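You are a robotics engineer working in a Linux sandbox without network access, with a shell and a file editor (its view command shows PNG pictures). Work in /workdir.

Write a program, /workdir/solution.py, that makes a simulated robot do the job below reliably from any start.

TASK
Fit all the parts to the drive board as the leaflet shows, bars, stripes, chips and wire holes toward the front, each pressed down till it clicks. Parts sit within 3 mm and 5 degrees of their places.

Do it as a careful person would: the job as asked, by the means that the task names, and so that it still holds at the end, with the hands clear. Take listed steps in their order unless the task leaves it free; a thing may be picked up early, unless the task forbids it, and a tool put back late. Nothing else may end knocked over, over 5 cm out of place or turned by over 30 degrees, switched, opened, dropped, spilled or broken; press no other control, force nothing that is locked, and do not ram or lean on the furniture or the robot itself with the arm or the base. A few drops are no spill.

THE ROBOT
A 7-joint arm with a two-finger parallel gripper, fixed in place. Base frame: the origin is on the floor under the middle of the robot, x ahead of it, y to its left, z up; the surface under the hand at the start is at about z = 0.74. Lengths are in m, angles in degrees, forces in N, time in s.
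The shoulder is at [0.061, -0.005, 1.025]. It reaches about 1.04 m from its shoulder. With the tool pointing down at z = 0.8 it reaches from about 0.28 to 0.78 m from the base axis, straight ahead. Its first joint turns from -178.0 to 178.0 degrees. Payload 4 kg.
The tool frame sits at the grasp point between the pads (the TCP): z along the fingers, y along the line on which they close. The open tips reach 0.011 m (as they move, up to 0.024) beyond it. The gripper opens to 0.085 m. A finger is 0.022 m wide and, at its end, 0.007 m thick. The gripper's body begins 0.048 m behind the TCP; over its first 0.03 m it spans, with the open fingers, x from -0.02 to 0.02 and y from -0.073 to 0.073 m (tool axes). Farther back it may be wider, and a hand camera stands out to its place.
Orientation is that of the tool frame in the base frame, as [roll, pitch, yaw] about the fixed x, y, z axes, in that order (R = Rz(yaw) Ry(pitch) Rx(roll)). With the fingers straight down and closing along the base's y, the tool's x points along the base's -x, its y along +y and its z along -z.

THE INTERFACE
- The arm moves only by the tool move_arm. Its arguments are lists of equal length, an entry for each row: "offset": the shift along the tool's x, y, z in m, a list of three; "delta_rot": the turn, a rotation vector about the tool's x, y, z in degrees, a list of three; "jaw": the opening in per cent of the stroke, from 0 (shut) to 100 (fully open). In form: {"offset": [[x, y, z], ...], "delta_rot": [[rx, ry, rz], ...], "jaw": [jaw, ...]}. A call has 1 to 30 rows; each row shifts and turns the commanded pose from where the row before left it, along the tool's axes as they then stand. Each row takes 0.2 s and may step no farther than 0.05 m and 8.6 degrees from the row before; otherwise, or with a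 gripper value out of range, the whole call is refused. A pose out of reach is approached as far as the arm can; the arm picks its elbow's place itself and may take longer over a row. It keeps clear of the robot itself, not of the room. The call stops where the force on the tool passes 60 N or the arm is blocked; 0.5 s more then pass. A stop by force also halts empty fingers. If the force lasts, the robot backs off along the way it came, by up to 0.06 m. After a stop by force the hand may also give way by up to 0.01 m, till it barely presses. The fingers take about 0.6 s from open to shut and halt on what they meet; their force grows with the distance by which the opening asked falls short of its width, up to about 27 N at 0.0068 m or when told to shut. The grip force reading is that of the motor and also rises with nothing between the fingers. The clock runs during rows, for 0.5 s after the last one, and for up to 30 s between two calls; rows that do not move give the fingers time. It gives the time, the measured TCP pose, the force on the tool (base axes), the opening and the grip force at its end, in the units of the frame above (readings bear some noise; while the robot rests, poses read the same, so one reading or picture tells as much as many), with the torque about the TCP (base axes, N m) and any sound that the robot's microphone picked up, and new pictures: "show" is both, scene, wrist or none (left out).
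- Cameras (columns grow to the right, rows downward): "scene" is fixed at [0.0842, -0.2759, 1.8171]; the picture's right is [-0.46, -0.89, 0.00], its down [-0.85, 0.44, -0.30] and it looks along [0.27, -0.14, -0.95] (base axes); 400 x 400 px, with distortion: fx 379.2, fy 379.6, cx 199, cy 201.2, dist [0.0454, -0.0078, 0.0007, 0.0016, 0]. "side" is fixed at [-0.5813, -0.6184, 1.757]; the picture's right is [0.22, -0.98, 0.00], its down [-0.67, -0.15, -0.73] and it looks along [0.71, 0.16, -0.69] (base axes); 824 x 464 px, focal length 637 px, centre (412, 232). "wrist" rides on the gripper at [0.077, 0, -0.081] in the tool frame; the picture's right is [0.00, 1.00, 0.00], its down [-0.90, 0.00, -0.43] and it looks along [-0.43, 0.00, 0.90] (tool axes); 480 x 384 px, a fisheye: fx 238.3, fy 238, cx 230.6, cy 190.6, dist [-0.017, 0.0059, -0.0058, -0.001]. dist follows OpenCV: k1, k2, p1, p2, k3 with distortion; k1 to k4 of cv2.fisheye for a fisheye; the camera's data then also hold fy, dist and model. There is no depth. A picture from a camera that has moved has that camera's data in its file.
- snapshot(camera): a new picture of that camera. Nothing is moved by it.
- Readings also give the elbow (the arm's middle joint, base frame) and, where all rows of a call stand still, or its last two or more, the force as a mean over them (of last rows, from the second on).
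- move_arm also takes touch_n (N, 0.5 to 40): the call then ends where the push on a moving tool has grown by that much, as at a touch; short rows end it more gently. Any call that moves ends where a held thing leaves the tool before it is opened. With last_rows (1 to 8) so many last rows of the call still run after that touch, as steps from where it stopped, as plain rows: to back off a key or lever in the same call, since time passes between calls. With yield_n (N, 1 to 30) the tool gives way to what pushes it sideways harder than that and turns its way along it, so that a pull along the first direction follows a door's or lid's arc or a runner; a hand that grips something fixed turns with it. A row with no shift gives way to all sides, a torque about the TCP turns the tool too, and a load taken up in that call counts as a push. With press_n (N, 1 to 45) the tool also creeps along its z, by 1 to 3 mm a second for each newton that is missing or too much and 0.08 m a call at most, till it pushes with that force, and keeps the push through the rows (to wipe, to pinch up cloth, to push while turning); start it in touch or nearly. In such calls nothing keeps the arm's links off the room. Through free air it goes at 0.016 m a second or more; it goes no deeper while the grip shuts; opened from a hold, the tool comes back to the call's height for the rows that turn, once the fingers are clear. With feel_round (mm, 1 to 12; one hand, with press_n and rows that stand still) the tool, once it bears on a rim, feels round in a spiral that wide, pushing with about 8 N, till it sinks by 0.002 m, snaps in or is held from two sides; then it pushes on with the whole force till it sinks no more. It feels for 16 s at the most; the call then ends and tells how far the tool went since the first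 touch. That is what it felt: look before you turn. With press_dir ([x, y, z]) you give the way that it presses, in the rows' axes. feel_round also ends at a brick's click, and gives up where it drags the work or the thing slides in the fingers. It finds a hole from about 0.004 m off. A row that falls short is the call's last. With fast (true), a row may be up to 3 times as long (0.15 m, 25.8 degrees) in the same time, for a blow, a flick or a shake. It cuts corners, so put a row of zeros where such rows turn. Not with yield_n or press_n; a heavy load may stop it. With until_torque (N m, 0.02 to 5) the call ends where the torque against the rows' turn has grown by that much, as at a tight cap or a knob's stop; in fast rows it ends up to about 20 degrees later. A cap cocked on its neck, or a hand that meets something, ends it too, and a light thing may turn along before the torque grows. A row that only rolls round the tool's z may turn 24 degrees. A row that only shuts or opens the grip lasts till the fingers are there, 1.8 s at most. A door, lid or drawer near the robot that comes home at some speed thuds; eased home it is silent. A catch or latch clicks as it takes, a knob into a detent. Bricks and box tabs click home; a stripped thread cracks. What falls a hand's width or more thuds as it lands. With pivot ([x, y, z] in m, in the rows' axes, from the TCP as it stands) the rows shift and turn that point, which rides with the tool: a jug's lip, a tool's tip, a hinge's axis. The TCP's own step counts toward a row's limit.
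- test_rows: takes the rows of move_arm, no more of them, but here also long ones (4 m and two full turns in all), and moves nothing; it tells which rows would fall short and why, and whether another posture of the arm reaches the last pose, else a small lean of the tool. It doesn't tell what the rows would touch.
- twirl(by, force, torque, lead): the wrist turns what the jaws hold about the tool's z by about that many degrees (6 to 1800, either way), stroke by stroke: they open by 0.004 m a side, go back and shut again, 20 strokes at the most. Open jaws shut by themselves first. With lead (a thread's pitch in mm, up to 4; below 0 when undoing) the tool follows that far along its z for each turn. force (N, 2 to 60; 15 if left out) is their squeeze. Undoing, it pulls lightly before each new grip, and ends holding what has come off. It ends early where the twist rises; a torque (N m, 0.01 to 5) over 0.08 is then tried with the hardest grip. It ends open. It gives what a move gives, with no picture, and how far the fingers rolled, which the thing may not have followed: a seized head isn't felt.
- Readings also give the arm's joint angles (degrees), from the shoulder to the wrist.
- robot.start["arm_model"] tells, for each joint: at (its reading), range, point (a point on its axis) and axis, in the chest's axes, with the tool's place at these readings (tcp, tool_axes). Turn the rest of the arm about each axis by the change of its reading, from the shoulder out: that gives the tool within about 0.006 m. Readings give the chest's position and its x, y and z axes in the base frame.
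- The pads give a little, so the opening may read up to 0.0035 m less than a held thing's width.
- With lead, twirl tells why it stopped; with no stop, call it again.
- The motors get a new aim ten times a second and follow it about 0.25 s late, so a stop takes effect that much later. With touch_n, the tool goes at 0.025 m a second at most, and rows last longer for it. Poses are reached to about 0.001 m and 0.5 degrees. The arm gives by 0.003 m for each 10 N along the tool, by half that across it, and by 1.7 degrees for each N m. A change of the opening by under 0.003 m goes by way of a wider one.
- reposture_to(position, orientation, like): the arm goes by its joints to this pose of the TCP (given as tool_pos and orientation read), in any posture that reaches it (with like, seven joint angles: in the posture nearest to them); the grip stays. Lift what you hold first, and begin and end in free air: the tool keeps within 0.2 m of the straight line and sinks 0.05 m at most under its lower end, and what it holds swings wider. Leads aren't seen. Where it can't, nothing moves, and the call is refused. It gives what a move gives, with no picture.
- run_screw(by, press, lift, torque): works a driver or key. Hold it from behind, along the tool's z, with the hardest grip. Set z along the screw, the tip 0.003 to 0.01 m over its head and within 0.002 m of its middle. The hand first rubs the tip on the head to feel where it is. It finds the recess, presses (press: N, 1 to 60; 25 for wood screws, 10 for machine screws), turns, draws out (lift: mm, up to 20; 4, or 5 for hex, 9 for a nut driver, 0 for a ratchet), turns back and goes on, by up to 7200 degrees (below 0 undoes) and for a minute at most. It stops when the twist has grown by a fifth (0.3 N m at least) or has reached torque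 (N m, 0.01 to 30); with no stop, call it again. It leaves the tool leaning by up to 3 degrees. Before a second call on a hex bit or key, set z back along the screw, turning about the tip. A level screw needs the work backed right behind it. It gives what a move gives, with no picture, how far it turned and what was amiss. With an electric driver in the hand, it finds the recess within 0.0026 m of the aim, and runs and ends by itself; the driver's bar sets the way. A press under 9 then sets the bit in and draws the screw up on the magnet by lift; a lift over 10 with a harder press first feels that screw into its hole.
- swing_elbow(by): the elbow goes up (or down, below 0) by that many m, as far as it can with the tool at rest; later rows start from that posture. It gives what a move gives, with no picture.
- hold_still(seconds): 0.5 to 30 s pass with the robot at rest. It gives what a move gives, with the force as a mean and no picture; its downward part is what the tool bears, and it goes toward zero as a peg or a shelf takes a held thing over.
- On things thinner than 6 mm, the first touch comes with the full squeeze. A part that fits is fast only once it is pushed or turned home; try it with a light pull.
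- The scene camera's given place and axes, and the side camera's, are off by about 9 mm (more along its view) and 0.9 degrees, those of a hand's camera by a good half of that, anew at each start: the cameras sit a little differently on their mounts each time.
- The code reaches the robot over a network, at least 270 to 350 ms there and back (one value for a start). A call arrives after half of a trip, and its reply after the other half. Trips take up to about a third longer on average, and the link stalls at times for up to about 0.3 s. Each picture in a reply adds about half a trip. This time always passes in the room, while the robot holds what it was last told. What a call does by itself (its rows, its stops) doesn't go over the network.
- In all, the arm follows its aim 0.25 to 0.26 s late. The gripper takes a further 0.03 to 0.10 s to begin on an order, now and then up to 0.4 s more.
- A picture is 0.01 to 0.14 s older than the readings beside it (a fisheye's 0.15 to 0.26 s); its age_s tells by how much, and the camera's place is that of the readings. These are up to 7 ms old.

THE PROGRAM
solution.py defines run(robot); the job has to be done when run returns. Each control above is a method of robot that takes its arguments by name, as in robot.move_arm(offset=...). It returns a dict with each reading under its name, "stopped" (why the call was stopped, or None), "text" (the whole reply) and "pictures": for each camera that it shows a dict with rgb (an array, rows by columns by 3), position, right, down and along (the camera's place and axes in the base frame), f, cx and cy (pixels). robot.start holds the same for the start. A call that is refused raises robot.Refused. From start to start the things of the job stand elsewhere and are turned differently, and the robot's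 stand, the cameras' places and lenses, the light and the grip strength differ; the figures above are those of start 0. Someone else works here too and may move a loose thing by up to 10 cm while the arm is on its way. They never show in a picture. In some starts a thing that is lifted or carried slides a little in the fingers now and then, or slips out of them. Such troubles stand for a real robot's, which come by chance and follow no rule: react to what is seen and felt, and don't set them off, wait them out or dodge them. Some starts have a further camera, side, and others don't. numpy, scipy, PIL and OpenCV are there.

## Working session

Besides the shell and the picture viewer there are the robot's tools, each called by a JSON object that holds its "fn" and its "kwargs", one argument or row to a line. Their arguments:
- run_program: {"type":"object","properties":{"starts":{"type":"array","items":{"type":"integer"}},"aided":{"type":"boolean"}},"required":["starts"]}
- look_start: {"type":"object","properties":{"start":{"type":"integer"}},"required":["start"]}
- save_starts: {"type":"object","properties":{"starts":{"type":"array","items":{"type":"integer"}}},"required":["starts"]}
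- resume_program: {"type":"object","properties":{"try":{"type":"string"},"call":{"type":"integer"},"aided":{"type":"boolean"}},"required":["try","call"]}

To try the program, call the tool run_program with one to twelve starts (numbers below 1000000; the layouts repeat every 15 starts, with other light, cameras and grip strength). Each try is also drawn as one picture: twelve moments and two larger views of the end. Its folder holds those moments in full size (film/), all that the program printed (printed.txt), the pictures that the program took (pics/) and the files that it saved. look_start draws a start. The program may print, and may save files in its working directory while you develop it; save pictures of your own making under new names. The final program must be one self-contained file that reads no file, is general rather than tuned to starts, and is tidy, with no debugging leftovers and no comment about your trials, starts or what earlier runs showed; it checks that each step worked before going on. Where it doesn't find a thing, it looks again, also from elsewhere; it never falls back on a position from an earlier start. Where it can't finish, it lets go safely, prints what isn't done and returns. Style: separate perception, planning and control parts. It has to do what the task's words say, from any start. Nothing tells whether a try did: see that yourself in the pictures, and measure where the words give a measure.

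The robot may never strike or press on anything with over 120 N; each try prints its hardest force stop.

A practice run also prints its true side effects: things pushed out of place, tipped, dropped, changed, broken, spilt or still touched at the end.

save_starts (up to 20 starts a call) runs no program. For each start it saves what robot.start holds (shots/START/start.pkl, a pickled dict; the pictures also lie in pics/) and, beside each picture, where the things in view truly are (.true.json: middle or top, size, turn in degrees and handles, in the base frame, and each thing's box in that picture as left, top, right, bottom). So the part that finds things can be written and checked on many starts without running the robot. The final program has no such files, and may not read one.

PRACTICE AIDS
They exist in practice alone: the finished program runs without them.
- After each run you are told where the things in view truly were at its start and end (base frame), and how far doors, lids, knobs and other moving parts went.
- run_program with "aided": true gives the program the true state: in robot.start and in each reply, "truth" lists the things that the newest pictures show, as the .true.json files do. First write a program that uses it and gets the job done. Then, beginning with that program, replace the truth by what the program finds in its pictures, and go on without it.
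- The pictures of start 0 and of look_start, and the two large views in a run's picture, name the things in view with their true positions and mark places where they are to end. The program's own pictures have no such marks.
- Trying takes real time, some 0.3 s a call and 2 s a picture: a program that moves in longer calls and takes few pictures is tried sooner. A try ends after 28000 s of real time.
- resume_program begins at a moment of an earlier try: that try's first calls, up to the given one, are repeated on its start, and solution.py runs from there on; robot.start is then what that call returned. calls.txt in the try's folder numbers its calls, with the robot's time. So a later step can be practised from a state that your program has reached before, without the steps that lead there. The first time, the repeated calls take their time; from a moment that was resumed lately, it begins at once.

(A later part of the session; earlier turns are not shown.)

```bash
cd /workdir; cat dev/src/10_geometry* dev/src/20_cat*
```

```text
# =============================================================================
# Geometry
# =============================================================================

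MM = 0.001
X, Y, Z = np.eye(3)


def unit(v):
    v = np.asarray(v, float)
    return v / (np.linalg.norm(v, axis=-1, keepdims=True) + 1e-12)


def turn(axis, degrees):
    return Rotation.from_rotvec(unit(axis) * np.radians(degrees)).as_matrix()


def turns(axis, degrees):
    """The rotations about one axis by an array of angles."""
    cross = np.cross(np.eye(3), axis)
    angles = np.radians(degrees)[..., None, None]
    return np.eye(3) + np.sin(angles) * cross + (1 - np.cos(angles)) * (cross @ cross)


def rotvec(matrix):
    return Rotation.from_matrix(matrix).as_rotvec(degrees=True)


def frame(rotation=None, origin=(0, 0, 0)):
    pose = np.eye(4)
    if rotation is not None:
        pose[:3, :3] = rotation
    pose[:3, 3] = origin
    return pose


def inverse(pose):
    return frame(pose[:3, :3].T, -pose[:3, 3] @ pose[:3, :3])


def carry(pose, points):
    """The points, given in the pose's own axes, in the outer frame."""
    return np.asarray(points) @ pose[:3, :3].T + pose[:3, 3]


def shifted(pose, by):
    return frame(pose[:3, :3], pose[:3, 3] + by)


def nudged(pose, twist, about):
    """The pose moved by a twist (shift, rotation vector in radians) about a point."""
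    rotation = Rotation.from_rotvec(twist[3:]).as_matrix()
    return frame(rotation @ pose[:3, :3], about + rotation @ (pose[:3, 3] - about) + twist[:3])


def between(start, end, share):
    rotation = Rotation.from_rotvec(share * rotvec(start[:3, :3].T @ end[:3, :3]), degrees=True)
    return frame(start[:3, :3] @ rotation.as_matrix(), start[:3, 3] + share * (end[:3, 3] - start[:3, 3]))


def apart(a, b):
    """The distance and the angle between two poses."""
    return np.linalg.norm(a[:3, 3] - b[:3, 3]), np.linalg.norm(rotvec(a[:3, :3].T @ b[:3, :3]))


def heading(v):
    return np.degrees(np.arctan2(v[1], v[0]))


def angle_between(a, b):
    return np.degrees(np.arccos(np.clip(unit(a) @ unit(b), -1, 1)))


def aligning(a, b):
    """The least rotation that brings one direction onto another."""
    axis = np.cross(a, b)
    return turn(axis if np.linalg.norm(axis) > 1e-6 else np.cross(a, (0.6, 0.48, 0.64)), angle_between(a, b))


def sphere_points(count):
    index = np.arange(count) + 0.5
    z = 1 - 2 * index / count
    around = np.pi * (1 + 5 ** 0.5) * index
    return np.stack([np.sqrt(1 - z * z) * np.cos(around), np.sqrt(1 - z * z) * np.sin(around), z], 1)


class Solid:
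    """A convex prism of one material.

    A mark is a solid of which only one face counts. A black or white mark is told by
    its contrast with what is round it rather than by its colour.
    """

    def __init__(self, outline, low, high, material, axis=2, smooth=False, mark=None):
        self.material, self.smooth, self.mark = material, smooth, mark
        self.contrast = 0 if mark is None else {"black": 1, "white": -1, "crest": -1}.get(material, 0)
        count = len(outline)
        rings = [np.roll(np.c_[outline, np.full(count, level)], axis + 1, 1) * MM for level in (low, high)]
        self.corners = np.vstack(rings)
        self.centre = self.corners.mean(0)
        self.radius = np.linalg.norm(self.corners - self.centre, axis=1).max()
        ring = np.arange(count)
        after = (ring + 1) % count
        self.faces = [[i, j, j + count, i + count] for i, j in zip(ring, after)]
        self.faces += [list(ring[::-1]), list(ring + count)]
        first = np.array([self.corners[face[:3]] for face in self.faces])
        self.normals = unit(np.cross(first[:, 1] - first[:, 0], first[:, 2] - first[:, 1]) / MM ** 2)
        self.offsets = np.sum(self.normals * first[:, 0], 1)
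        self.edges = [(i, j, i, count, False) for i, j in zip(ring, after)]
        self.edges += [(i + count, j + count, i, count + 1, False) for i, j in zip(ring, after)]
        self.edges += [(j, j + count, i, j, smooth or self.normals[i] @ self.normals[j] > 0.93) for i, j in zip(ring, after)]

    def depth_inside(self, points):
        return -(points @ self.normals.T - self.offsets).max(-1)

    def entry(self, origins, directions, shrink=0.0):
        """How far each ray runs till it enters (infinity for a miss), and by which face."""
        slope = directions @ self.normals.T
        room = self.offsets - shrink - origins @ self.normals.T
        reach = room / np.where(np.abs(slope) < 1e-9, 1e-9, slope)
        inward = np.where(slope <= -1e-9, reach, -np.inf)
        near = inward.max(-1)
        far = np.where(slope <= -1e-9, np.inf, reach).min(-1)
        return np.where((near < far) & (far > 0), near, np.inf), inward.argmax(-1)


def span(size):
    return (-size / 2, size / 2) if np.isscalar(size) else size


def box(x, y, z, material, at=(0, 0), mark=None):
    """A box from ranges (low, high), or from sizes about the middle."""
    (x0, x1), (y0, y1) = np.add(span(x), at[0]), np.add(span(y), at[1])
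    return Solid([(x0, y0), (x1, y0), (x1, y1), (x0, y1)], *span(z), material, mark=mark)


def rod(radius, along, material, at=(0, 0), axis=2, sides=24, mark=None):
    around = (np.arange(sides) + 0.5) * 2 * np.pi / sides
    outline = radius * np.stack([np.cos(around), np.sin(around)], 1) + at
    return Solid(outline, *span(along), material, axis, smooth=True, mark=mark)


class Shape:
    """A rigid thing made of solids, with points along its edges and on its faces."""

    def __init__(self, solids, spacing=1.5):
        self.solids = solids
        self.bodies = [solid for solid in solids if solid.mark is None]
        self.corners = np.vstack([solid.corners for solid in self.bodies])
        self.low, self.high = self.corners.min(0), self.corners.max(0)
        self.middle = (self.low + self.high) / 2
        self.radius = np.linalg.norm(self.corners - self.middle, axis=1).max()
        self.centres = np.array([solid.centre for solid in self.bodies])
        self.reaches = np.array([solid.radius for solid in self.bodies]) + MM
        self.materials = sorted({solid.material for solid in solids})
        self.spacing = spacing * MM
        self.contrasts = np.array([solid.contrast for solid in solids])
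        self.marks = np.array([np.zeros(3) if solid.mark is None else solid.mark for solid in solids])

    def blocks(self, points, toward, shrink=0.1 * MM, length=np.inf):
        """Whether the shape stands in the rays, so long, that start at the points."""
        points, toward = np.broadcast_arrays(points, toward)
        first = np.full(points.shape[:-1], np.inf)
        lines = self.centres - points[..., None, :]
        ahead = np.maximum(np.einsum("...sk,...k->...s", lines, toward), 0)
        near = np.einsum("...sk,...sk->...s", lines, lines) - ahead ** 2 < self.reaches ** 2
        for index in np.flatnonzero(near.reshape(-1, len(self.bodies)).any(0)):
            rays = near[..., index]
            first[rays] = np.minimum(first[rays], self.bodies[index].entry(points[rays], toward[rays], shrink)[0])
        return first < length

    def cast(self, origin, directions):
        """The distance to the first solid on each ray, that solid's index and its normal."""
        distance = np.full(len(directions), np.inf)
        index = np.full(len(directions), -1)
        normal = np.zeros((len(directions), 3))
        for number, solid in enumerate(self.solids):
            centre = solid.centre - origin
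            near = np.flatnonzero(centre @ centre - (directions @ centre) ** 2 < solid.radius ** 2)
            if not len(near):
                continue
            reach, face = solid.entry(origin, directions[near])
            first = (reach < distance[near]) & (reach > 0)
            near = near[first]
            distance[near], index[near], normal[near] = reach[first], number, solid.normals[face[first]]
        return distance, index, normal

    def edges(self):
        """Points on the edges: place, direction, the two faces' normals, smoothness, solid, and what they move with.

        The outline of a rod moves with its axis, however the rod turns about it.
        """
        rows = []
        for number, solid in enumerate(self.solids):
            for i, j, a, b, smooth in solid.edges:
                normals = solid.normals[[a, b]]
                if solid.mark is not None and (normals @ solid.mark).max() < 0.9:
                    continue
                start, line = solid.corners[i], solid.corners[j] - solid.corners[i]
                length = np.linalg.norm(line)
                if length < 1.2 * MM:
                    continue
                margin = 0 if solid.smooth and not smooth else min(0.7 * MM / length, 0.4)
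                count = max(1, round(length * (1 - 2 * margin) / self.spacing))
                for share in margin + (1 - 2 * margin) * (np.arange(count) + 0.5) / count:
                    point = start + share * line
                    anchor = solid.centre + (share - 0.5) * line if smooth else point
                    rows.append((point, line / length, *normals, smooth, number, anchor))
        return [np.array(column) for column in zip(*rows)]

    def surface(self, spacing):
        """Points on the outer faces: place, normal, area and index of the material."""
        rows, solids = [], [solid for solid in self.solids if not solid.contrast or solid.material == "crest"]
        for solid in solids:
            for face, normal in zip(solid.faces, solid.normals):
                if solid.mark is not None and normal @ solid.mark < 0.9:
                    continue
                points, area = face_points(solid.corners[face], spacing)
                free = np.ones(len(points), bool)
                for other in solids:
                    if other is not solid:
                        free &= other.depth_inside(points + normal * 0.02 * MM) < 0
                rows += [(point, normal, area, self.materials.index(solid.material)) for point in points[free]]
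        return [np.array(column) for column in zip(*rows)]


def face_points(corners, spacing):
    """Evenly spread points on a rectangle or a regular polygon, and the area of each."""
    if len(corners) == 4:
        u, v = corners[1] - corners[0], corners[3] - corners[0]
        counts = [max(1, round(np.linalg.norm(side) / spacing)) for side in (u, v)]
        a, b = np.meshgrid(*[(np.arange(count) + 0.5) / count for count in counts])
        points = corners[0] + a.reshape(-1, 1) * u + b.reshape(-1, 1) * v
        return points, np.linalg.norm(np.cross(u, v)) / len(points)
    centre = corners.mean(0)
    u = corners[0] - centre
    v = np.cross(unit(np.cross(u, corners[1] - centre)), u)
    area = np.pi * u @ u
    count = max(1, round(area / spacing ** 2))
    index = np.arange(count)
    radius, around = np.sqrt((index + 0.5 * (count > 1)) / count), index * 2.39996
    return centre + np.outer(radius * np.cos(around), u) + np.outer(radius * np.sin(around), v), area / count



# =============================================================================
# Catalogue: the parts, the board, the leaflet's order and the hand
# =============================================================================
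# A part's origin is the middle of its body's underside, its front is -y and
# its pins point along -z. The board's origin is on the bench under its middle.

BENCH = 0.74
RIB_PITCH = 6.56


def on_top(x, y, level, material, at=(0, 0)):
    return box(x, y, (level - 0.05, level + 0.05), material, at, mark=Z)


def on_front(x, level, z, material, at=0):
    return box(x, (level - 0.05, level + 0.05), z, material, (at, 0), mark=-Y)


@dataclass(eq=False)
class Kind:
    """A kind of part. Its first solid is its body, which looks alike in so many turns about z."""
    name: str
    solids: list
    symmetric: bool = False
    alike: int = 2
    spacing: float = 1.5
    lid: str = None

    def __post_init__(self):
        self.shape = Shape(self.solids, self.spacing)
        self.pin_length, self.height = -self.shape.low[2], self.shape.high[2]
        self.material = self.solids[0].material
        self.ribbed = self.material == "ribs"
        self.hub = self.shape.middle if self.ribbed else self.solids[0].centre

    def twins(self, pose):
        """The poses in which the body fills the same room, or its ribs fall on each other."""
        yaws = np.arange(0, 180 if self.symmetric else 360, 360 / self.alike)
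        rolls, shifts = ((0, 90, 180, 270), (0, -RIB_PITCH, RIB_PITCH)) if self.ribbed else ((0, 180), (0,))
        rotations = [turn(X, roll) @ turn(Z, yaw) for roll in rolls for yaw in yaws]
        return [pose @ frame(rotation, self.hub - rotation @ self.hub + shift * MM * X)
                for shift in shifts for rotation in rotations]

    def rests(self):
        """The ways in which it can rest on a level: the direction that is up, and the tilt that tips it."""
        hull = ConvexHull(self.shape.corners)
        rests = []
        for plane in np.unique(hull.equations.round(5), axis=0):
            foot = self.shape.corners[np.abs(self.shape.corners @ plane[:3] + plane[3]) < 0.05 * MM]
            outline = ((foot - self.hub) @ aligning(plane[:3], Z).T)[:, :2] / MM
            inside = cv2.pointPolygonTest(cv2.convexHull(np.float32(outline)), (0, 0), True) * MM
            if inside > 0:
                rests.append((-unit(plane[:3]), heading((-(self.hub @ plane[:3] + plane[3]), inside))))
        return rests


ALONG_X, ALONG_Y, ROUND = (4, 0.8), (0.8, 4), (1.6, 1.6)
FILM_PINS = [((x, 0), ROUND) for x in (-12, 12)]
FUSE_PINS = [((x, 0), (8, 1)) for x in (-8, 8)]
RELAY_PINS = [((-6, -5.5), ALONG_X), ((6, -5.5), ALONG_X), ((-6, 5.5), ALONG_X), ((6, 5.5), ALONG_Y)]
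INDUCTOR_PINS = [((x, y), ROUND) for x in (-11, 11) for y in (-6, 6)]
MODULE_PINS = [((x, y), ALONG_X if y < 0 else ALONG_Y) for x in (-12, 12) for y in (-6, 6)]
CAN_PINS = [((-5, 0), ALONG_Y), ((5, 0), ALONG_X)]
TRANSFORMER_PINS = [(at, ROUND) for at in ((-15, -12), (15, -12), (-9, 12), (9, 12))]


def pins(layout, length=7):
    return [box(*size, (-length, 0), "metal", at) for at, size in layout]


def fuse(colour):
    return Kind(f"{colour} fuse", [box(28.2, 8.2, (0, 22), colour), *pins(FUSE_PINS, 11)], symmetric=True)


def connector(ways):
    solids = [box(7.62 * ways + 1.8, 15, (0, 16), "green"), box(7.62 * ways - 3, 6.8, (-8, 0), "green")]
    for x in 7.62 * (np.arange(ways) - (ways - 1) / 2):
        solids += [on_front(4.5, -7.5, (4, 9.8), "black", x), on_top(3, 3, 16, "white", (x, 0))]
    return Kind(f"{ways}-way connector", solids)


def card(colour, material):
    solids = [box(40, 1.6, (3.5, 40), material), box(40, 7, (0, 3.5), "black"), box(36, 1.6, (-7, 0), "metal"),
              box((-14, 2), (-2.6, -0.8), (8.7, 24.5), "black"), box((5.6, 16.4), (-3.6, -0.8), (11.5, 16.5), "metal")]
    return Kind(f"{colour} card", solids)


def round_capacitor():
    stripe = Solid([(-5.3, -11.25), (-1.8, -12.3), (1.8, -12.3), (5.3, -11.25), (4, -8.9), (-4, -8.9)], 5, 40.2, "white")
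    score = np.array([(-7.2, -0.55), (7.2, -0.55), (7.2, 0.55), (-7.2, 0.55)])
    cross = [Solid(score @ turn(Z, angle)[:2, :2], 40.3, 40.4, "black", mark=Z) for angle in (45, 135)]
    solids = [rod(12.3, (0, 40.1), "brown"), rod(9.7, (40.1, 40.3), "metal", mark=Z), stripe, *cross, *pins(CAN_PINS)]
    return Kind("round capacitor", solids, alike=36, lid="metal")


def heat_sink():
    fins = RIB_PITCH * np.arange(-3, 4)
    solids = [box(1.7, 29, (4, 23), "ribs", (x, 0)) for x in fins[1:-1]]
    solids += [box(1.7, 29, (-5, 23), "mirror", (x, 0)) for x in fins[::6]]
    solids += [box(37.6, 1.6, (-5, 0), "mirror", (0, y)) for y in (-13.7, 13.7)]
    solids += [box(37.6, 29, (0, 4), "mirror"), on_top(37.6, 28, 4, "ribs")]
    for x in fins:
        solids += [on_top(1.7, 29, 23, "crest", (x, 0)), on_front(1.7, -14.5, (4, 23), "crest", x),
                   box(1.7, (14.45, 14.55), (4, 23), "crest", (x, 0), mark=Y)]
    return Kind("heat sink", solids, symmetric=True, spacing=2.5)


FILM = Kind("film capacitor", [box(32, 15, (0, 24), "yellow"), *pins(FILM_PINS)], symmetric=True)
RELAY = Kind("relay", [box(22, 22, (0, 24), "black"), on_top(19, 19, 24, "print"),
                       on_top(18, 3, 24.05, "white", (0, -7.6)), *pins(RELAY_PINS)], alike=4)
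INDUCTOR = Kind("ring inductor", [rod(14.2, 11, "copper", (17.3, 0), axis=1), box(32, 20, (0, 3), "black"),
                                  *pins(INDUCTOR_PINS)], symmetric=True)
MODULE = Kind("power module", [box(36, 24, (0, 18), "beige"), on_top(30, 3, 18, "black", (0, -8.5)),
                               *pins(MODULE_PINS)])
CAN = round_capacitor()
TRANSFORMER = Kind("transformer", [box(42.4, 36.6, (0, 23), "navy"), box(31, 25, (23, 31.2), "navy"),
                                   on_top(31, 25, 31.2, "label"), on_top(26, 3, 31.25, "black", (0, -8.6)),
                                   *pins(TRANSFORMER_PINS)])


@dataclass(eq=False)
class Seat:
    """Where the leaflet puts a part, with the size and colour of the socket under it."""
    kind: Kind
    at: tuple
    socket: tuple = None
    material: str = "white"
    holes: list = ()

    @property
    def pose(self):
        return frame(None, np.multiply(self.at, MM))

    def solids(self):
        if self.socket is None:
            return []
        place, top = self.at[:2], self.at[2]
        holes = [on_top(*np.add(size, 1), top, "black", np.add(place, at)) for at, size in self.holes]
        return [box(*self.socket, (26.4, top), self.material, place), *holes]


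LEAFLET_ORDER = [
    *[Seat(FILM, (x, 0, 33.8), (34.4, 17.4), "white", FILM_PINS) for x in (18, 62)],
    *[Seat(fuse(colour), (x, -54, 37.7), (33, 12.8), "black", FUSE_PINS)
      for colour, x in (("red", 18), ("blue", 60), ("orange", 102))],
    *[Seat(connector(ways), (x, -54, 34.7), (7.62 * ways + 3.4, 14.9), "green", [((0, 0), (7.62 * ways - 4.5, 6.6))])
      for ways, x in ((3, -110), (2, -72), (4, -30))],
    *[Seat(RELAY, (x, -4, 33.8), (24.4, 24.4), "white", RELAY_PINS) for x in (-108, -68, -28)],
    Seat(card("red", "maroon"), (108, 12, 33.8), (41.6, 8.9), "black"),
    Seat(card("purple", "purple"), (108, -19, 33.8), (41.6, 8.9), "black"),
    Seat(INDUCTOR, (-44, 52, 33.8), (34.4, 22.4), "white", INDUCTOR_PINS),
    Seat(MODULE, (102, 55, 33.8), (36.4, 24.4), "white", MODULE_PINS),
    Seat(heat_sink(), (102, 55, 51.8)),
    *[Seat(CAN, (x, 52, 33.8), (26.4, 26.4), "white", CAN_PINS) for x in (5, 48)],
    Seat(TRANSFORMER, (-102, 50, 33.8), (44.4, 38.4), "white", TRANSFORMER_PINS),
]

BOARD = Shape([box(304, 188, (0, 8.2), "metal"), box(267, 160, (8.2, 26.4), "laminate"),
               box((133.4, 150), 161, (8.2, 27), "metal"), box((-150, -133.4), 161, (8.2, 27), "metal"),
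               *[solid for seat in LEAFLET_ORDER for solid in seat.solids()]], spacing=2.5)

TRAY_TOP, POCKET_DEPTH = 18, 11
TRAY_POCKETS = {
    "left": [(-60, 62.3, 15.6, 5.4), (0, 62.3, 29.4, 17.4), (60, 62.3, 25.1, 15.1), (-60, 0, 27.4, 3.4),
             (0, 0, 39, 3.4), (60, 0, 17.4, 16.4), (-60, -62.1, 17.4, 16.4), (0, -62.1, 25.6, 3.2),
             (60, -62.1, 28.9, 8.4)],
    "right": [(50.2, 58.5, 33.4, 27.4), (-60, 18.3, 39, 3.4), (0, 18.3, 15.6, 5.4), (-60, -27.8, 25.6, 3.2),
              (0, -27.8, 17.4, 16.4), (60, -27.8, 27.4, 3.4), (-60, -74, 13.7, 8.4), (0, -74, 25.6, 3.2),
              (60, -74, 21.4, 8.4)],
}
TRAYS = {side: Shape([box(179.6, 195.6, (0, TRAY_TOP), "foam"),
                      *[on_top(x, y, TRAY_TOP, "black", at) for *at, x, y in pockets]], spacing=3)
         for side, pockets in TRAY_POCKETS.items()}

LEAFLET = Shape([Solid([(0, 0), (200, 0), (146, 262)], -212, 212, "clutter", axis=0)], spacing=6)
UNCHARTED = Shape([box(1300, 840, (0, 60), "clutter"),
                   Solid([(150, 0), (420, 0), (420, 330), (320, 330)], -650, 650, "clutter", axis=0)])


STROKE = 0.085
WRIST = Shape([Solid([(-85, 39), (-130, 39), (-130, 110), (-96, 100), (-78, 78)], -22, 22, "black", axis=1),
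               box((-70, 0), 90, (-190, -140), "white"), rod(48, (-360, -150), "white", sides=12)], spacing=20)


def finger_reach(opening):
    """How far the finger tips stand beyond the TCP."""
    return -0.033 + np.sqrt(0.0575 ** 2 - (opening / 2 - 0.0055) ** 2)


def link(start, end, thickness, width):
    """A bar of the hand between two points (y, z), as wide as given along x."""
    along = unit(np.subtract(end, start)) * thickness / 2
    side = np.array([-along[1], along[0]])
    start, end = start - along, end + along
    return Solid([start - side, end - side, end + side, start + side], *span(width), "black", axis=0)


@functools.lru_cache(256)
def hand_shape(opening):
    """The gripper in the tool frame; the two pads come first."""
    half, tip = opening / 2 / MM, finger_reach(opening) / MM
    joint = np.array([half + 7.7, tip - 44.5])
    elbow = joint + (18, -6.5)
    swing = np.arctan2(joint[0] - 13.2, joint[1] + 77.5) - np.arctan2(37, 44) + np.arctan2(31.5, -4.1)
    crank = (30.6, -83.5) + 31.8 * np.array([np.sin(swing), np.cos(swing)])
    solids = [box(22, sorted((side * half, side * (half + 7.5))), (tip - 38, tip), "black") for side in (-1, 1)]
    rib = np.array([(7, -40), (15, -40), (12, -10), (7, -7.5)]) + (half, tip)
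    root = np.array([13.2, -77.5])
    for mirror in ((-1, 1), (1, 1)):
        solids += [Solid((rib * mirror)[::mirror[0]], -7, 7, "black", axis=0),
                   link(joint * mirror, elbow * mirror, 12, 27),
                   link(root * mirror, joint * mirror, 12, 28),
                   link(root * mirror, (0.33 * root + 0.67 * joint) * mirror, 13, 39),
                   link(crank * mirror, elbow * mirror, 13, 27)]
    solids += [box(64, 85, (-100, -59), "black"), rod(39, (-150, -70), "black", sides=12)]
    return Shape(solids)
```

```bash
cd /workdir; cat dev/src/50_parts* dev/src/55_scene*
```

```text
# =============================================================================
# Perception: the parts
# =============================================================================

SIGHTS = sphere_points(400).astype(np.float32)
CUBE_TURNS = Rotation.create_group("O").as_matrix()
EVIDENCE_CAP = 3.0


def ripple(rgb, pixel):
    """For pixels that are so large on the thing: the evidence for a field of fine stripes, and for a bright line."""
    scale = 1.6 * MM / pixel
    level = np.float32(tone(rgb)[..., 0])
    ridges = level - cv2.GaussianBlur(level, (0, 0), scale)
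    energy = cv2.GaussianBlur(np.abs(ridges), (0, 0), 1.1 * scale)
    disc = cv2.getStructuringElement(cv2.MORPH_ELLIPSE, (int(7 * scale) | 1,) * 2)
    stripes = np.clip(3 * np.log(cv2.morphologyEx(energy, cv2.MORPH_OPEN, disc) / 0.05 + 1e-6), -1.5, EVIDENCE_CAP)
    return stripes, 5 * np.tanh(ridges / 0.15)


def evidence(rgb, expected, materials, pixel):
    """For each material, a picture of how strongly the colours speak for it against what is expected there."""
    table, tones = densities(), tone_bin(rgb)
    behind = 0.4 * table[MATERIALS.index("anything"), tones]
    for index in np.unique(expected):
        behind += cv2.GaussianBlur(np.float32(expected == index), (0, 0), 0.9) * table[index, tones]
    own = np.array([table[MATERIALS.index(name), tones] for name in materials])
    pictures = np.clip(np.log((own + 0.05) / behind), -EVIDENCE_CAP, EVIDENCE_CAP)
    if "ribs" in materials:
        plain = cv2.blur(np.float32(expected <= MATERIALS.index("foam")), (5, 5))
        stripes, ridges = ripple(rgb, pixel)
        ribbed = (pictures[materials.index("ribs")] + np.minimum(stripes, stripes * (0.3 + 0.7 * plain))) / 1.5
        pictures[materials.index("ribs")] = ribbed - 0.2 * ridges
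        if "crest" in materials:
            pictures[materials.index("crest")] = ribbed + ridges
    return pictures


class Patch:
    """The part of a view round a point, with the depth of known things and the evidence for materials."""

    def __init__(self, view, centre, half, things, materials):
        self.eye, distance = view.eye, np.linalg.norm(centre - view.eye)
        along = unit(centre - view.eye)
        right = unit(np.cross(view.pose[:3, 1], along))
        self.axes = np.stack([right, np.cross(along, right), along], 1)
        self.focal = view.focal[0]
        self.middle = int(np.ceil(half / distance * self.focal))
        self.size = 2 * self.middle + 1
        u, v = np.meshgrid(*[(np.arange(self.size) - self.middle) / self.focal] * 2)
        rays = unit(np.stack([u, v, np.ones(u.shape)], -1)) @ self.axes.T
        pixels = view.project(self.eye + rays)
        depth, expected = (each.reshape(u.shape) for each in first_hits(self.eye, rays.reshape(-1, 3), things + view.hand))
        depth = depth * (rays @ along)
        near = cv2.dilate(np.uint8(depth < 0.7 * distance), np.ones((5, 5))) > 0
        self.depth = np.where(view.contains(pixels) & ~near, depth, 0).astype(np.float32)
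        self.rgb = view.sample(pixels) * view.gain
        self.evidence = evidence(self.rgb, expected, materials, distance / self.focal).reshape(-1, self.size).astype(np.float32)


@functools.lru_cache
def surface_samples(shape, spacing):
    """Points about the shape's middle, their materials, how squarely each of SIGHTS sees them, and their areas."""
    points, normals, areas, materials = shape.surface(spacing)
    facing = np.maximum(SIGHTS @ normals.T, 0)
    for row, sight in zip(facing, SIGHTS):
        front = np.flatnonzero(row)
        row[front[shape.blocks(points[front] + normals[front] * 0.2 * MM, sight)]] = 0
    return np.float32(points - shape.middle), np.float32(materials), np.uint8(facing * 255), np.float32(areas / 255)


def colour_scores(shape, patches, rotations, middles, spacing):
    """For poses of the shape: the summed evidence of the pixels that it covers, and their number."""
    if len(rotations) > 500:
        halves = zip(np.array_split(rotations, 2), np.array_split(middles, 2))
        return np.hstack([colour_scores(shape, patches, *half, spacing) for half in halves])
    points, materials, facing, areas = surface_samples(shape, spacing)
    scores, counts = np.zeros((2, len(rotations)))
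    for patch in patches:
        turned = np.float32(patch.axes.T @ rotations)
        offsets = np.float32((middles - patch.eye) @ patch.axes)
        x, y, z = ((turned[:, axis] @ points.T + offsets[:, axis, None]) for axis in range(3))
        scale = np.float32(patch.focal) / z
        column, row = x * scale + patch.middle, np.clip(y * scale + patch.middle, 0, patch.size - 1)
        sight = np.argmin(np.einsum("nij,ni->nj", turned, offsets) @ SIGHTS.T, 1)
        weight = facing[sight] * areas * scale * scale * (z < cv2.remap(patch.depth, column, row, cv2.INTER_NEAREST) + 2 * MM)
        value = cv2.remap(patch.evidence, column, row + materials * patch.size, cv2.INTER_LINEAR)
        scores += np.einsum("np,np->n", weight, value)
        counts += weight.sum(1)
    return scores, counts


def distinct(rotations, scores, count, angle):
    """The indices of the best rotations that are at least an angle apart."""
    kept, free = [], np.ones(len(scores), bool)
    flat = rotations.reshape(-1, 9)
    while free.any() and len(kept) < count:
        kept.append(np.argmax(np.where(free, scores, -np.inf)))
        free &= flat @ flat[kept[-1]] < 1 + 2 * np.cos(np.radians(angle))
    return kept


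def climb(score, rotations, middles, shifts, radius, children=12):
    """Improves each pose by random steps that shrink through the given sizes."""
    random = np.random.default_rng(0)
    count = len(rotations)
    for shift in shifts:
        steps = random.normal(size=(count, children, 6)) * shift * (random.random((count, children, 6)) < 0.6)
        steps[:, 0] = 0
        tried = Rotation.from_rotvec(steps[..., 3:].reshape(-1, 3) * 1.5 / radius).as_matrix()
        tried = tried @ np.repeat(rotations, children, 0), (middles[:, None] + steps[..., :3]).reshape(-1, 3)
        scores = score(*tried)
        best = scores.reshape(count, children).argmax(1) + np.arange(count) * children
        rotations, middles = tried[0][best], tried[1][best]
    return rotations, middles, scores[best]


@functools.lru_cache
def trial_rotations():
    """Each face up at each heading, and an even spread of all other rotations."""
    faces = [np.eye(3), turn(X, 90), turn(X, -90), turn(Y, 90), turn(Y, -90), turn(X, 180)]
    faces += [turn(np.cross(up, Z), angle_between(up, Z)) for up in sphere_points(70)]
    return np.array([turn(Z, yaw) @ face for face in faces for yaw in range(0, 360, 20)])


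def ground_misfit(shape, terrain, rotations, middles):
    """How far each pose floats over the terrain or is sunk in it; pins may stick in anything but the bench."""
    points = np.vstack([shape.corners - shape.middle, surface_samples(shape, shape.radius / 2)[0]])
    body = points[points[:, 2] + shape.middle[2] > -0.1 * MM]
    poses = np.tile(np.eye(4), (len(middles), 1, 1))
    poses[:, :3, :3], poses[:, :3, 3] = rotations, middles
    under_bench = BENCH - middles[:, 2] - (rotations[:, 2] @ points.T).min(1)
    return np.maximum.reduce([terrain.lowest(poses, points, 2), -terrain.lowest(poses, body, -2), under_bench]).clip(0)


def pose_scores(shape, patches, terrain, fineness, rotations, middles):
    """The colours' evidence for poses, less for those that don't rest on the terrain."""
    scores, counts = colour_scores(shape, patches, rotations, middles, shape.radius / fineness)
    if terrain is None:
        return scores
    return scores - 0.1 * counts * np.clip(ground_misfit(shape, terrain, rotations, middles) / MM - 1, 0, 8)


def likeliest(shape, score, rotations, middles):
    """The best few of many poses, each finely improved."""
    kept = distinct(rotations, score(rotations, middles), 8, 12)
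    rotations, middles, scores = climb(score, rotations[kept], middles[kept], np.geomspace(1.0, 0.25, 8) * MM, shape.radius)
    return [frame(rotations[i], middles[i] - rotations[i] @ shape.middle) for i in distinct(rotations, scores, 4, 12)]


def search_pose(kind, patches, terrain, guess):
    """Likely poses of a part whose middle is near a guess, the best first."""
    shape = kind.shape
    coarse, fine = (functools.partial(pose_scores, shape, patches, terrain, fineness) for fineness in (5, 11))
    rotations = trial_rotations()
    hub = kind.hub - shape.middle
    rotations, middles, scores = climb(coarse, rotations, guess - rotations @ hub / 2, [3 * MM], shape.radius, 4)
    for count, shifts in ((150, (3, 2.5, 2)), (40, (2, 1.5, 1.5, 1, 1))):
        kept = distinct(rotations, scores, count, 15)
        rotations, middles, scores = climb(coarse, rotations[kept], middles[kept], np.multiply(shifts, MM), shape.radius)
    best = scores.argmax()
    twins = rotations[best] @ (turns(Z, np.arange(0, 360, 15)) if kind is CAN else CUBE_TURNS)
    rotations = np.vstack([rotations, twins])
    middles = np.vstack([middles, middles[best] + rotations[best] @ hub - twins @ hub])
    return likeliest(shape, fine, *climb(coarse, rotations, middles, [1.0 * MM, 0.7 * MM], shape.radius)[:2])


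def search_round(kind, patches, terrain, pose):
    """Likely poses among those that are a little turned and shifted from one."""
    shape, random = kind.shape, np.random.default_rng(0)
    score = functools.partial(pose_scores, shape, patches, terrain, 8)
    rotations = Rotation.from_rotvec(random.normal(0, 0.25, (80, 3))).as_matrix() @ pose[:3, :3]
    middles = carry(pose, shape.middle) + random.normal(0, 4 * MM, (80, 3))
    return likeliest(shape, score, *climb(score, rotations, middles, np.geomspace(2.5, 0.8, 7) * MM, shape.radius)[:2])


def best_views(views, point, things, count):
    """The nearest views that show the point, from directions that differ."""
    cloud = point + 0.012 * sphere_points(14) * (1, 1, 0.3) + 0.005 * Z
    merit = np.array([view.shows(cloud, things).mean() ** 2 / np.linalg.norm(view.eye - point) ** 2 for view in views])
    sights = unit([view.eye - point for view in views])
    chosen = []
    while merit.max() > 2 and len(chosen) < count:
        chosen.append(merit.argmax())
        merit = merit * np.clip(np.linalg.norm(sights - sights[chosen[-1]], axis=1) / 0.5, 0, 1)
    return [views[index] for index in chosen]


def mark_evidence(shape, pose, views, things):
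    """Over how many pixels of their borders the black and white marks show their contrast."""
    total = 0.0
    for view in views:
        index = visible_edges(view, shape, pose, things)
        index = index[shape.contrasts[shape.edges[5][index]] != 0]
        if len(index):
            points, _, outward, cap, _, number, _ = (column[index] for column in shape.edges)
            outward = np.where(np.abs(np.sum(outward * shape.marks[number], 1))[:, None] > 0.5, cap, outward)
            pixels = view.project(carry(pose, points + np.multiply.outer([-1.2 * MM, 1.2 * MM], outward)))
            inside, outside = tone(view.sample(pixels))[..., 0]
            width = np.linalg.norm(pixels[0] - pixels[1], axis=1)
            total += np.minimum(width, 4) @ (np.tanh((outside - inside) / 0.25) * shape.contrasts[number] - 0.25)
    return total * shape.spacing / (2.5 * MM)


@dataclass(eq=False)
class Sighting:
    """A part's pose with its evidence, the colours' and edges' agreement (up to 1) and its lead over twins."""
    kind: Kind
    pose: np.ndarray
    score: float
    colour: float
    edges: float
    flat: bool = False
    sure_of_top: float = np.inf
    sure_of_front: float = np.inf

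    @property
    def credible(self):
        return self.colour > 0.15 and self.edges > 0.35

    @property
    def clear(self):
        return self.colour > 0.35 and self.edges > 0.6

    @property
    def certain(self):
        return self.clear and min(self.sure_of_top, self.sure_of_front) > 300

    def holds(self, point):
        """Whether a point lies in the part or close by."""
        local = carry(inverse(self.pose), point)
        return (np.abs(local - self.kind.shape.middle) < (self.kind.shape.high - self.kind.shape.low) / 2 + 3 * MM).all()

    @property
    def middle(self):
        return carry(self.pose, self.kind.shape.middle)


def judge(kind, pose, views, patches, things, terrain):
    """Weighs the evidence of colours, edges and marks for a pose."""
    shape = kind.shape
    placed = pose[None, :3, :3], carry(pose, shape.middle)[None]
    colour, count = np.ravel(colour_scores(shape, patches, *placed, shape.radius / 20))
    found = [match_edges(view, shape, pose, 1.5, things) for view in views]
    edges = sum(np.sum((each.strength * np.exp(-(each.offset / each.pixel) ** 2) - 0.35) * shape.spacing / each.pixel)
                for each in found)
    score = pose_scores(shape, patches, terrain, 20, *placed)[0] + 4 * edges + 6 * mark_evidence(shape, pose, views, things)
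    return Sighting(kind, pose, score, colour / (EVIDENCE_CAP * count + 30), edge_share(found))


def rolls(kind, pose):
    return kind is CAN and abs(pose[2, 2]) < 0.5


def settled(kind, pose, terrain):
    """The nearest pose in which the part rests flat on the terrain."""
    up = max((up for up, _ in kind.rests), key=lambda up: pose[2, :3] @ up)
    if rolls(kind, pose):
        up = pose[2, :3] * (1, 1, 0)
    rotation = aligning(pose[:3, :3] @ up, Z) @ pose[:3, :3]
    pose = frame(rotation, carry(pose, kind.hub) - rotation @ kind.hub)
    return shifted(pose, -Z * terrain.clearance(carry(pose, kind.shape.corners), -3).min())


def refine(kind, pose, flat, views, patches, things, terrain):
    """The sighting after a fit to the edges, either flat on the terrain or free."""
    if flat:
        pose = settled(kind, pose, terrain)
        spread, axes = (0.005, 0.005, 0.0001, 0.1 if rolls(kind, pose) else 1e-5, 1e-5, 0.1), turn(Z, heading(pose[:3, 2]))
        pose = fit_edges(views, kind.shape, pose, spread, (3.5, 2.5, 2, 1.5), things, axes)[0]
    else:
        pose = fit_edges(views, kind.shape, pose, (0.002,) * 3 + (0.1,) * 3, (2.5, 2, 1.5, 1.5), things)[0]
    sighting = judge(kind, pose, views, patches, things, terrain)
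    sighting.flat = flat
    sighting.score += flat * 0.04 * abs(sighting.score)
    return sighting


def best_of(kind, poses, *context):
    """The best sighting from first guesses of the pose, each tried flat and free, and from its twins."""
    def refined(poses):
        return max((refine(kind, pose, flat, *context) for pose in poses for flat in (True, False)),
                   key=lambda each: each.score)

    best = refined(poses)
    twins = sorted((judge(kind, pose, *context) for pose in kind.twins(best.pose)), key=lambda each: -each.score)
    if not np.allclose(twins[0].pose, best.pose):
        best = refined([twins[0].pose])
    for twin in twins[1:]:
        lead = twins[0].score - twin.score
        if twin.pose[:3, 2] @ twins[0].pose[:3, 2] < 0.9:
            best.sure_of_top = min(best.sure_of_top, lead)
        elif twin.pose[:3, 0] @ twins[0].pose[:3, 0] < 0.9:
            best.sure_of_front = min(best.sure_of_front, lead)
    return best


def fit_part(kind, views, guess, things, terrain, expected=None):
    """The best sighting of a part near a place; the search ends as soon as one is clear."""
    if not views:
        return None
    patches = [Patch(view, guess, kind.shape.radius + 0.015, things, kind.shape.materials) for view in views]
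    context = views, patches, things, terrain
    best = None if expected is None else best_of(kind, [expected], *context)
    if not (best and best.clear):
        best = best_of(kind, ([best.pose] if best else []) + search_pose(kind, patches, terrain, guess), *context)
    if not best.clear and best.colour > 0.15:
        best = best_of(kind, [best.pose] + search_round(kind, patches, terrain, best.pose)[:2], *context)
    return best


def agreement(kind, pose, view, things):
    """How well one view shows the part at about this pose."""
    patches = [Patch(view, carry(pose, kind.shape.middle), kind.shape.radius + 0.005, things, kind.shape.materials)]
    pose = fit_edges([view], kind.shape, pose, (0.001,) * 3 + (0.03,) * 3, (3, 2), things)[0]
    return judge(kind, pose, [view], patches, things, None)


def locate_held(view, kind, expected, things):
    """The pose of a part between the fingers, which may have slid or turned there, and the share of its edges seen.

    One picture tells little along the line of sight, so that way the part is taken to be where it was.
    """
    shape, closing = kind.shape, view.tool[:3, 1]
    middle = carry(expected, shape.middle)
    across = unit(np.cross(closing, middle - view.eye))
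    axes = np.stack([across, closing, np.cross(across, closing)], 1)

    def fitted(shift, angle):
        pose = nudged(expected, np.r_[shift * MM * across, np.radians(angle) * closing], middle)
        pose, found = fit_edges([view], shape, pose, (1.5 * MM, MM, 0.2 * MM, 0.005, 0.02, 0.005), (4, 2.5, 1.5), things, axes)
        return edge_share(found) - abs(shift) / 80 - abs(angle) / 200, pose, edge_share(found)

    best = fitted(0, 0)
    if best[0] < 0.7:
        best = max((fitted(shift, angle) for shift in range(-12, 13, 3) for angle in range(-24, 25, 8)), key=lambda fit: fit[0])
    trace('held', '%.2f' % best[2], offset(best[1], expected, axes, shape.middle))  # DEV
    return best[1:]


def colour_spots(views, things, terrain, materials):
    """For each material, the places where the views agree on a blot of it, the clearest first."""
    ground = carry(terrain.board, plane_grid(0.58, 0.35, 0.005))
    rise = -terrain.clearance(ground, -6)
    points = ground + np.add.outer([0.006, 0.014, 0.024, 0.042], rise)[..., None] * Z
    points = points.reshape(-1, *ground.shape[1:])
    sums, weights = np.zeros((len(materials), *points.shape[:2])), np.full(points.shape[:2], 8.0)
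    for view in views:
        pixels = np.stack(np.meshgrid(*[np.arange(0, size, 2) for size in view.rgb.shape[1::-1]]), -1)
        rays = view.rays(pixels).reshape(-1, 3)
        depth, expected = (each.reshape(pixels.shape[:2]) for each in first_hits(view.eye, rays, things + view.hand))
        depth = cv2.erode(np.float32(depth * view.contains(pixels, 4)), np.ones((3, 3)))
        at, distance = view.project(points) / 2, np.linalg.norm(points - view.eye, axis=-1)
        weight = view.contains(2 * at) * (view.sample(at, depth, cv2.INTER_NEAREST) > distance - 0.004) / distance ** 2
        weights += weight
        for total, blots in zip(sums, evidence(view.rgb[::2, ::2] * view.gain, expected, materials, 2.4 * MM)):
            total += weight * view.sample(at, cv2.GaussianBlur(blots, (0, 0), 1.7), cv2.INTER_LINEAR)
    spots = {}
    for material, total in zip(materials, sums):
        clear = (total / weights).reshape(-1, *rise.shape) * (rise < 0.06)
        clear[3] *= material == CAN.lid
        level, clear = np.minimum(clear.argmax(0), 2), clear.max(0)
        rows, columns = np.nonzero((clear == ndimage.maximum_filter(clear, 7)) & (clear > 0.1))
        spots[material] = [points.reshape(-1, *ground.shape)[level[row, column], row, column]
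                           for _, row, column in sorted(zip(-clear[rows, columns], rows, columns))]
    return spots


SEARCH_ORDER = ["yellow", "green", "purple", "navy", "blue", "maroon", "orange", "red", "copper", "beige",
                "brown", "black", "ribs"]


def find_parts(kinds, views, things, terrain):
    """Sightings of as many of the kinds as the views show, the most telling colours first."""
    spots = colour_spots(views, things, terrain, sorted({each for kind in kinds for each in (kind.material, kind.lid) if each}))
    found = []
    for material in sorted({kind.material for kind in kinds}, key=SEARCH_ORDER.index):
        wanted = [kind for kind in kinds if kind.material == material]
        known = things + [(each.kind.shape, each.pose) for each in found]
        places, fits = [], []
        for colour in filter(None, (material, wanted[0].lid)):
            places += [spot for spot in spots[colour] if not any(each.holds(spot) for each in found)][:len(wanted) + 3]
        for place in places:
            near = best_views(views, place, known, 4)
            if not any(each.holds(place) for each, _ in fits if each.colour > 0.55 and each.edges > 0.7):
                worth = 1 / (8 + sum(np.linalg.norm(view.eye - place) ** -2 for view in near))
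                sightings = [fit_part(kind, near, place, known, terrain) for kind in dict.fromkeys(wanted)]
                fits += [(each, each.score * each.edges * worth) for each in sightings if each and each.credible]
        for sighting, _ in sorted(fits, key=lambda fit: -fit[1]):
            if sighting.kind in wanted and not any(each.holds(sighting.middle) for each in found):
                wanted.remove(sighting.kind)
                found.append(sighting)
    return found


@dataclass
class Scene:
    """What is known to be where."""
    board: np.ndarray
    trays: dict = field(default_factory=dict)
    tall: list = field(default_factory=list)
    bare: np.ndarray = None
    loose: list = field(default_factory=list)
    fitted: list = field(default_factory=list)
    ground: Terrain = None

    def __post_init__(self):
        if self.ground is None:
            guesses = [(UNCHARTED, self.board)]
            self.ground = Terrain(self.board).adding(self.furniture + guesses)

    @property
    def furniture(self):
        return [(BOARD, self.board), *[(TRAYS[side], pose) for side, pose in self.trays.items()], *self.tall]

    def parts(self, without=()):
        return ([(seat.kind.shape, self.board @ seat.pose) for seat in self.fitted]
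                + [(part.kind.shape, part.pose) for part in self.loose if part not in without])

    def things(self, without=()):
        return self.furniture + self.parts(without)

    def terrain(self, without=()):
        return self.ground.adding(self.parts(without))

    def map_furniture(self, views):
        for view in views:
            balance(view, self.board, self.furniture)
        self.trays, self.tall = locate_trays(views, self.board), locate_tall_things(views, self.board)
        for view in views:
            balance(view, self.board, self.furniture)
        self.ground = Terrain(self.board).adding(self.furniture)
        bench = material_map(views, self.board, "bench", 0).max(0).filled(0) > 0.5
        self.bare = ndimage.binary_erosion(ndimage.binary_closing(bench, iterations=8), iterations=12)
```

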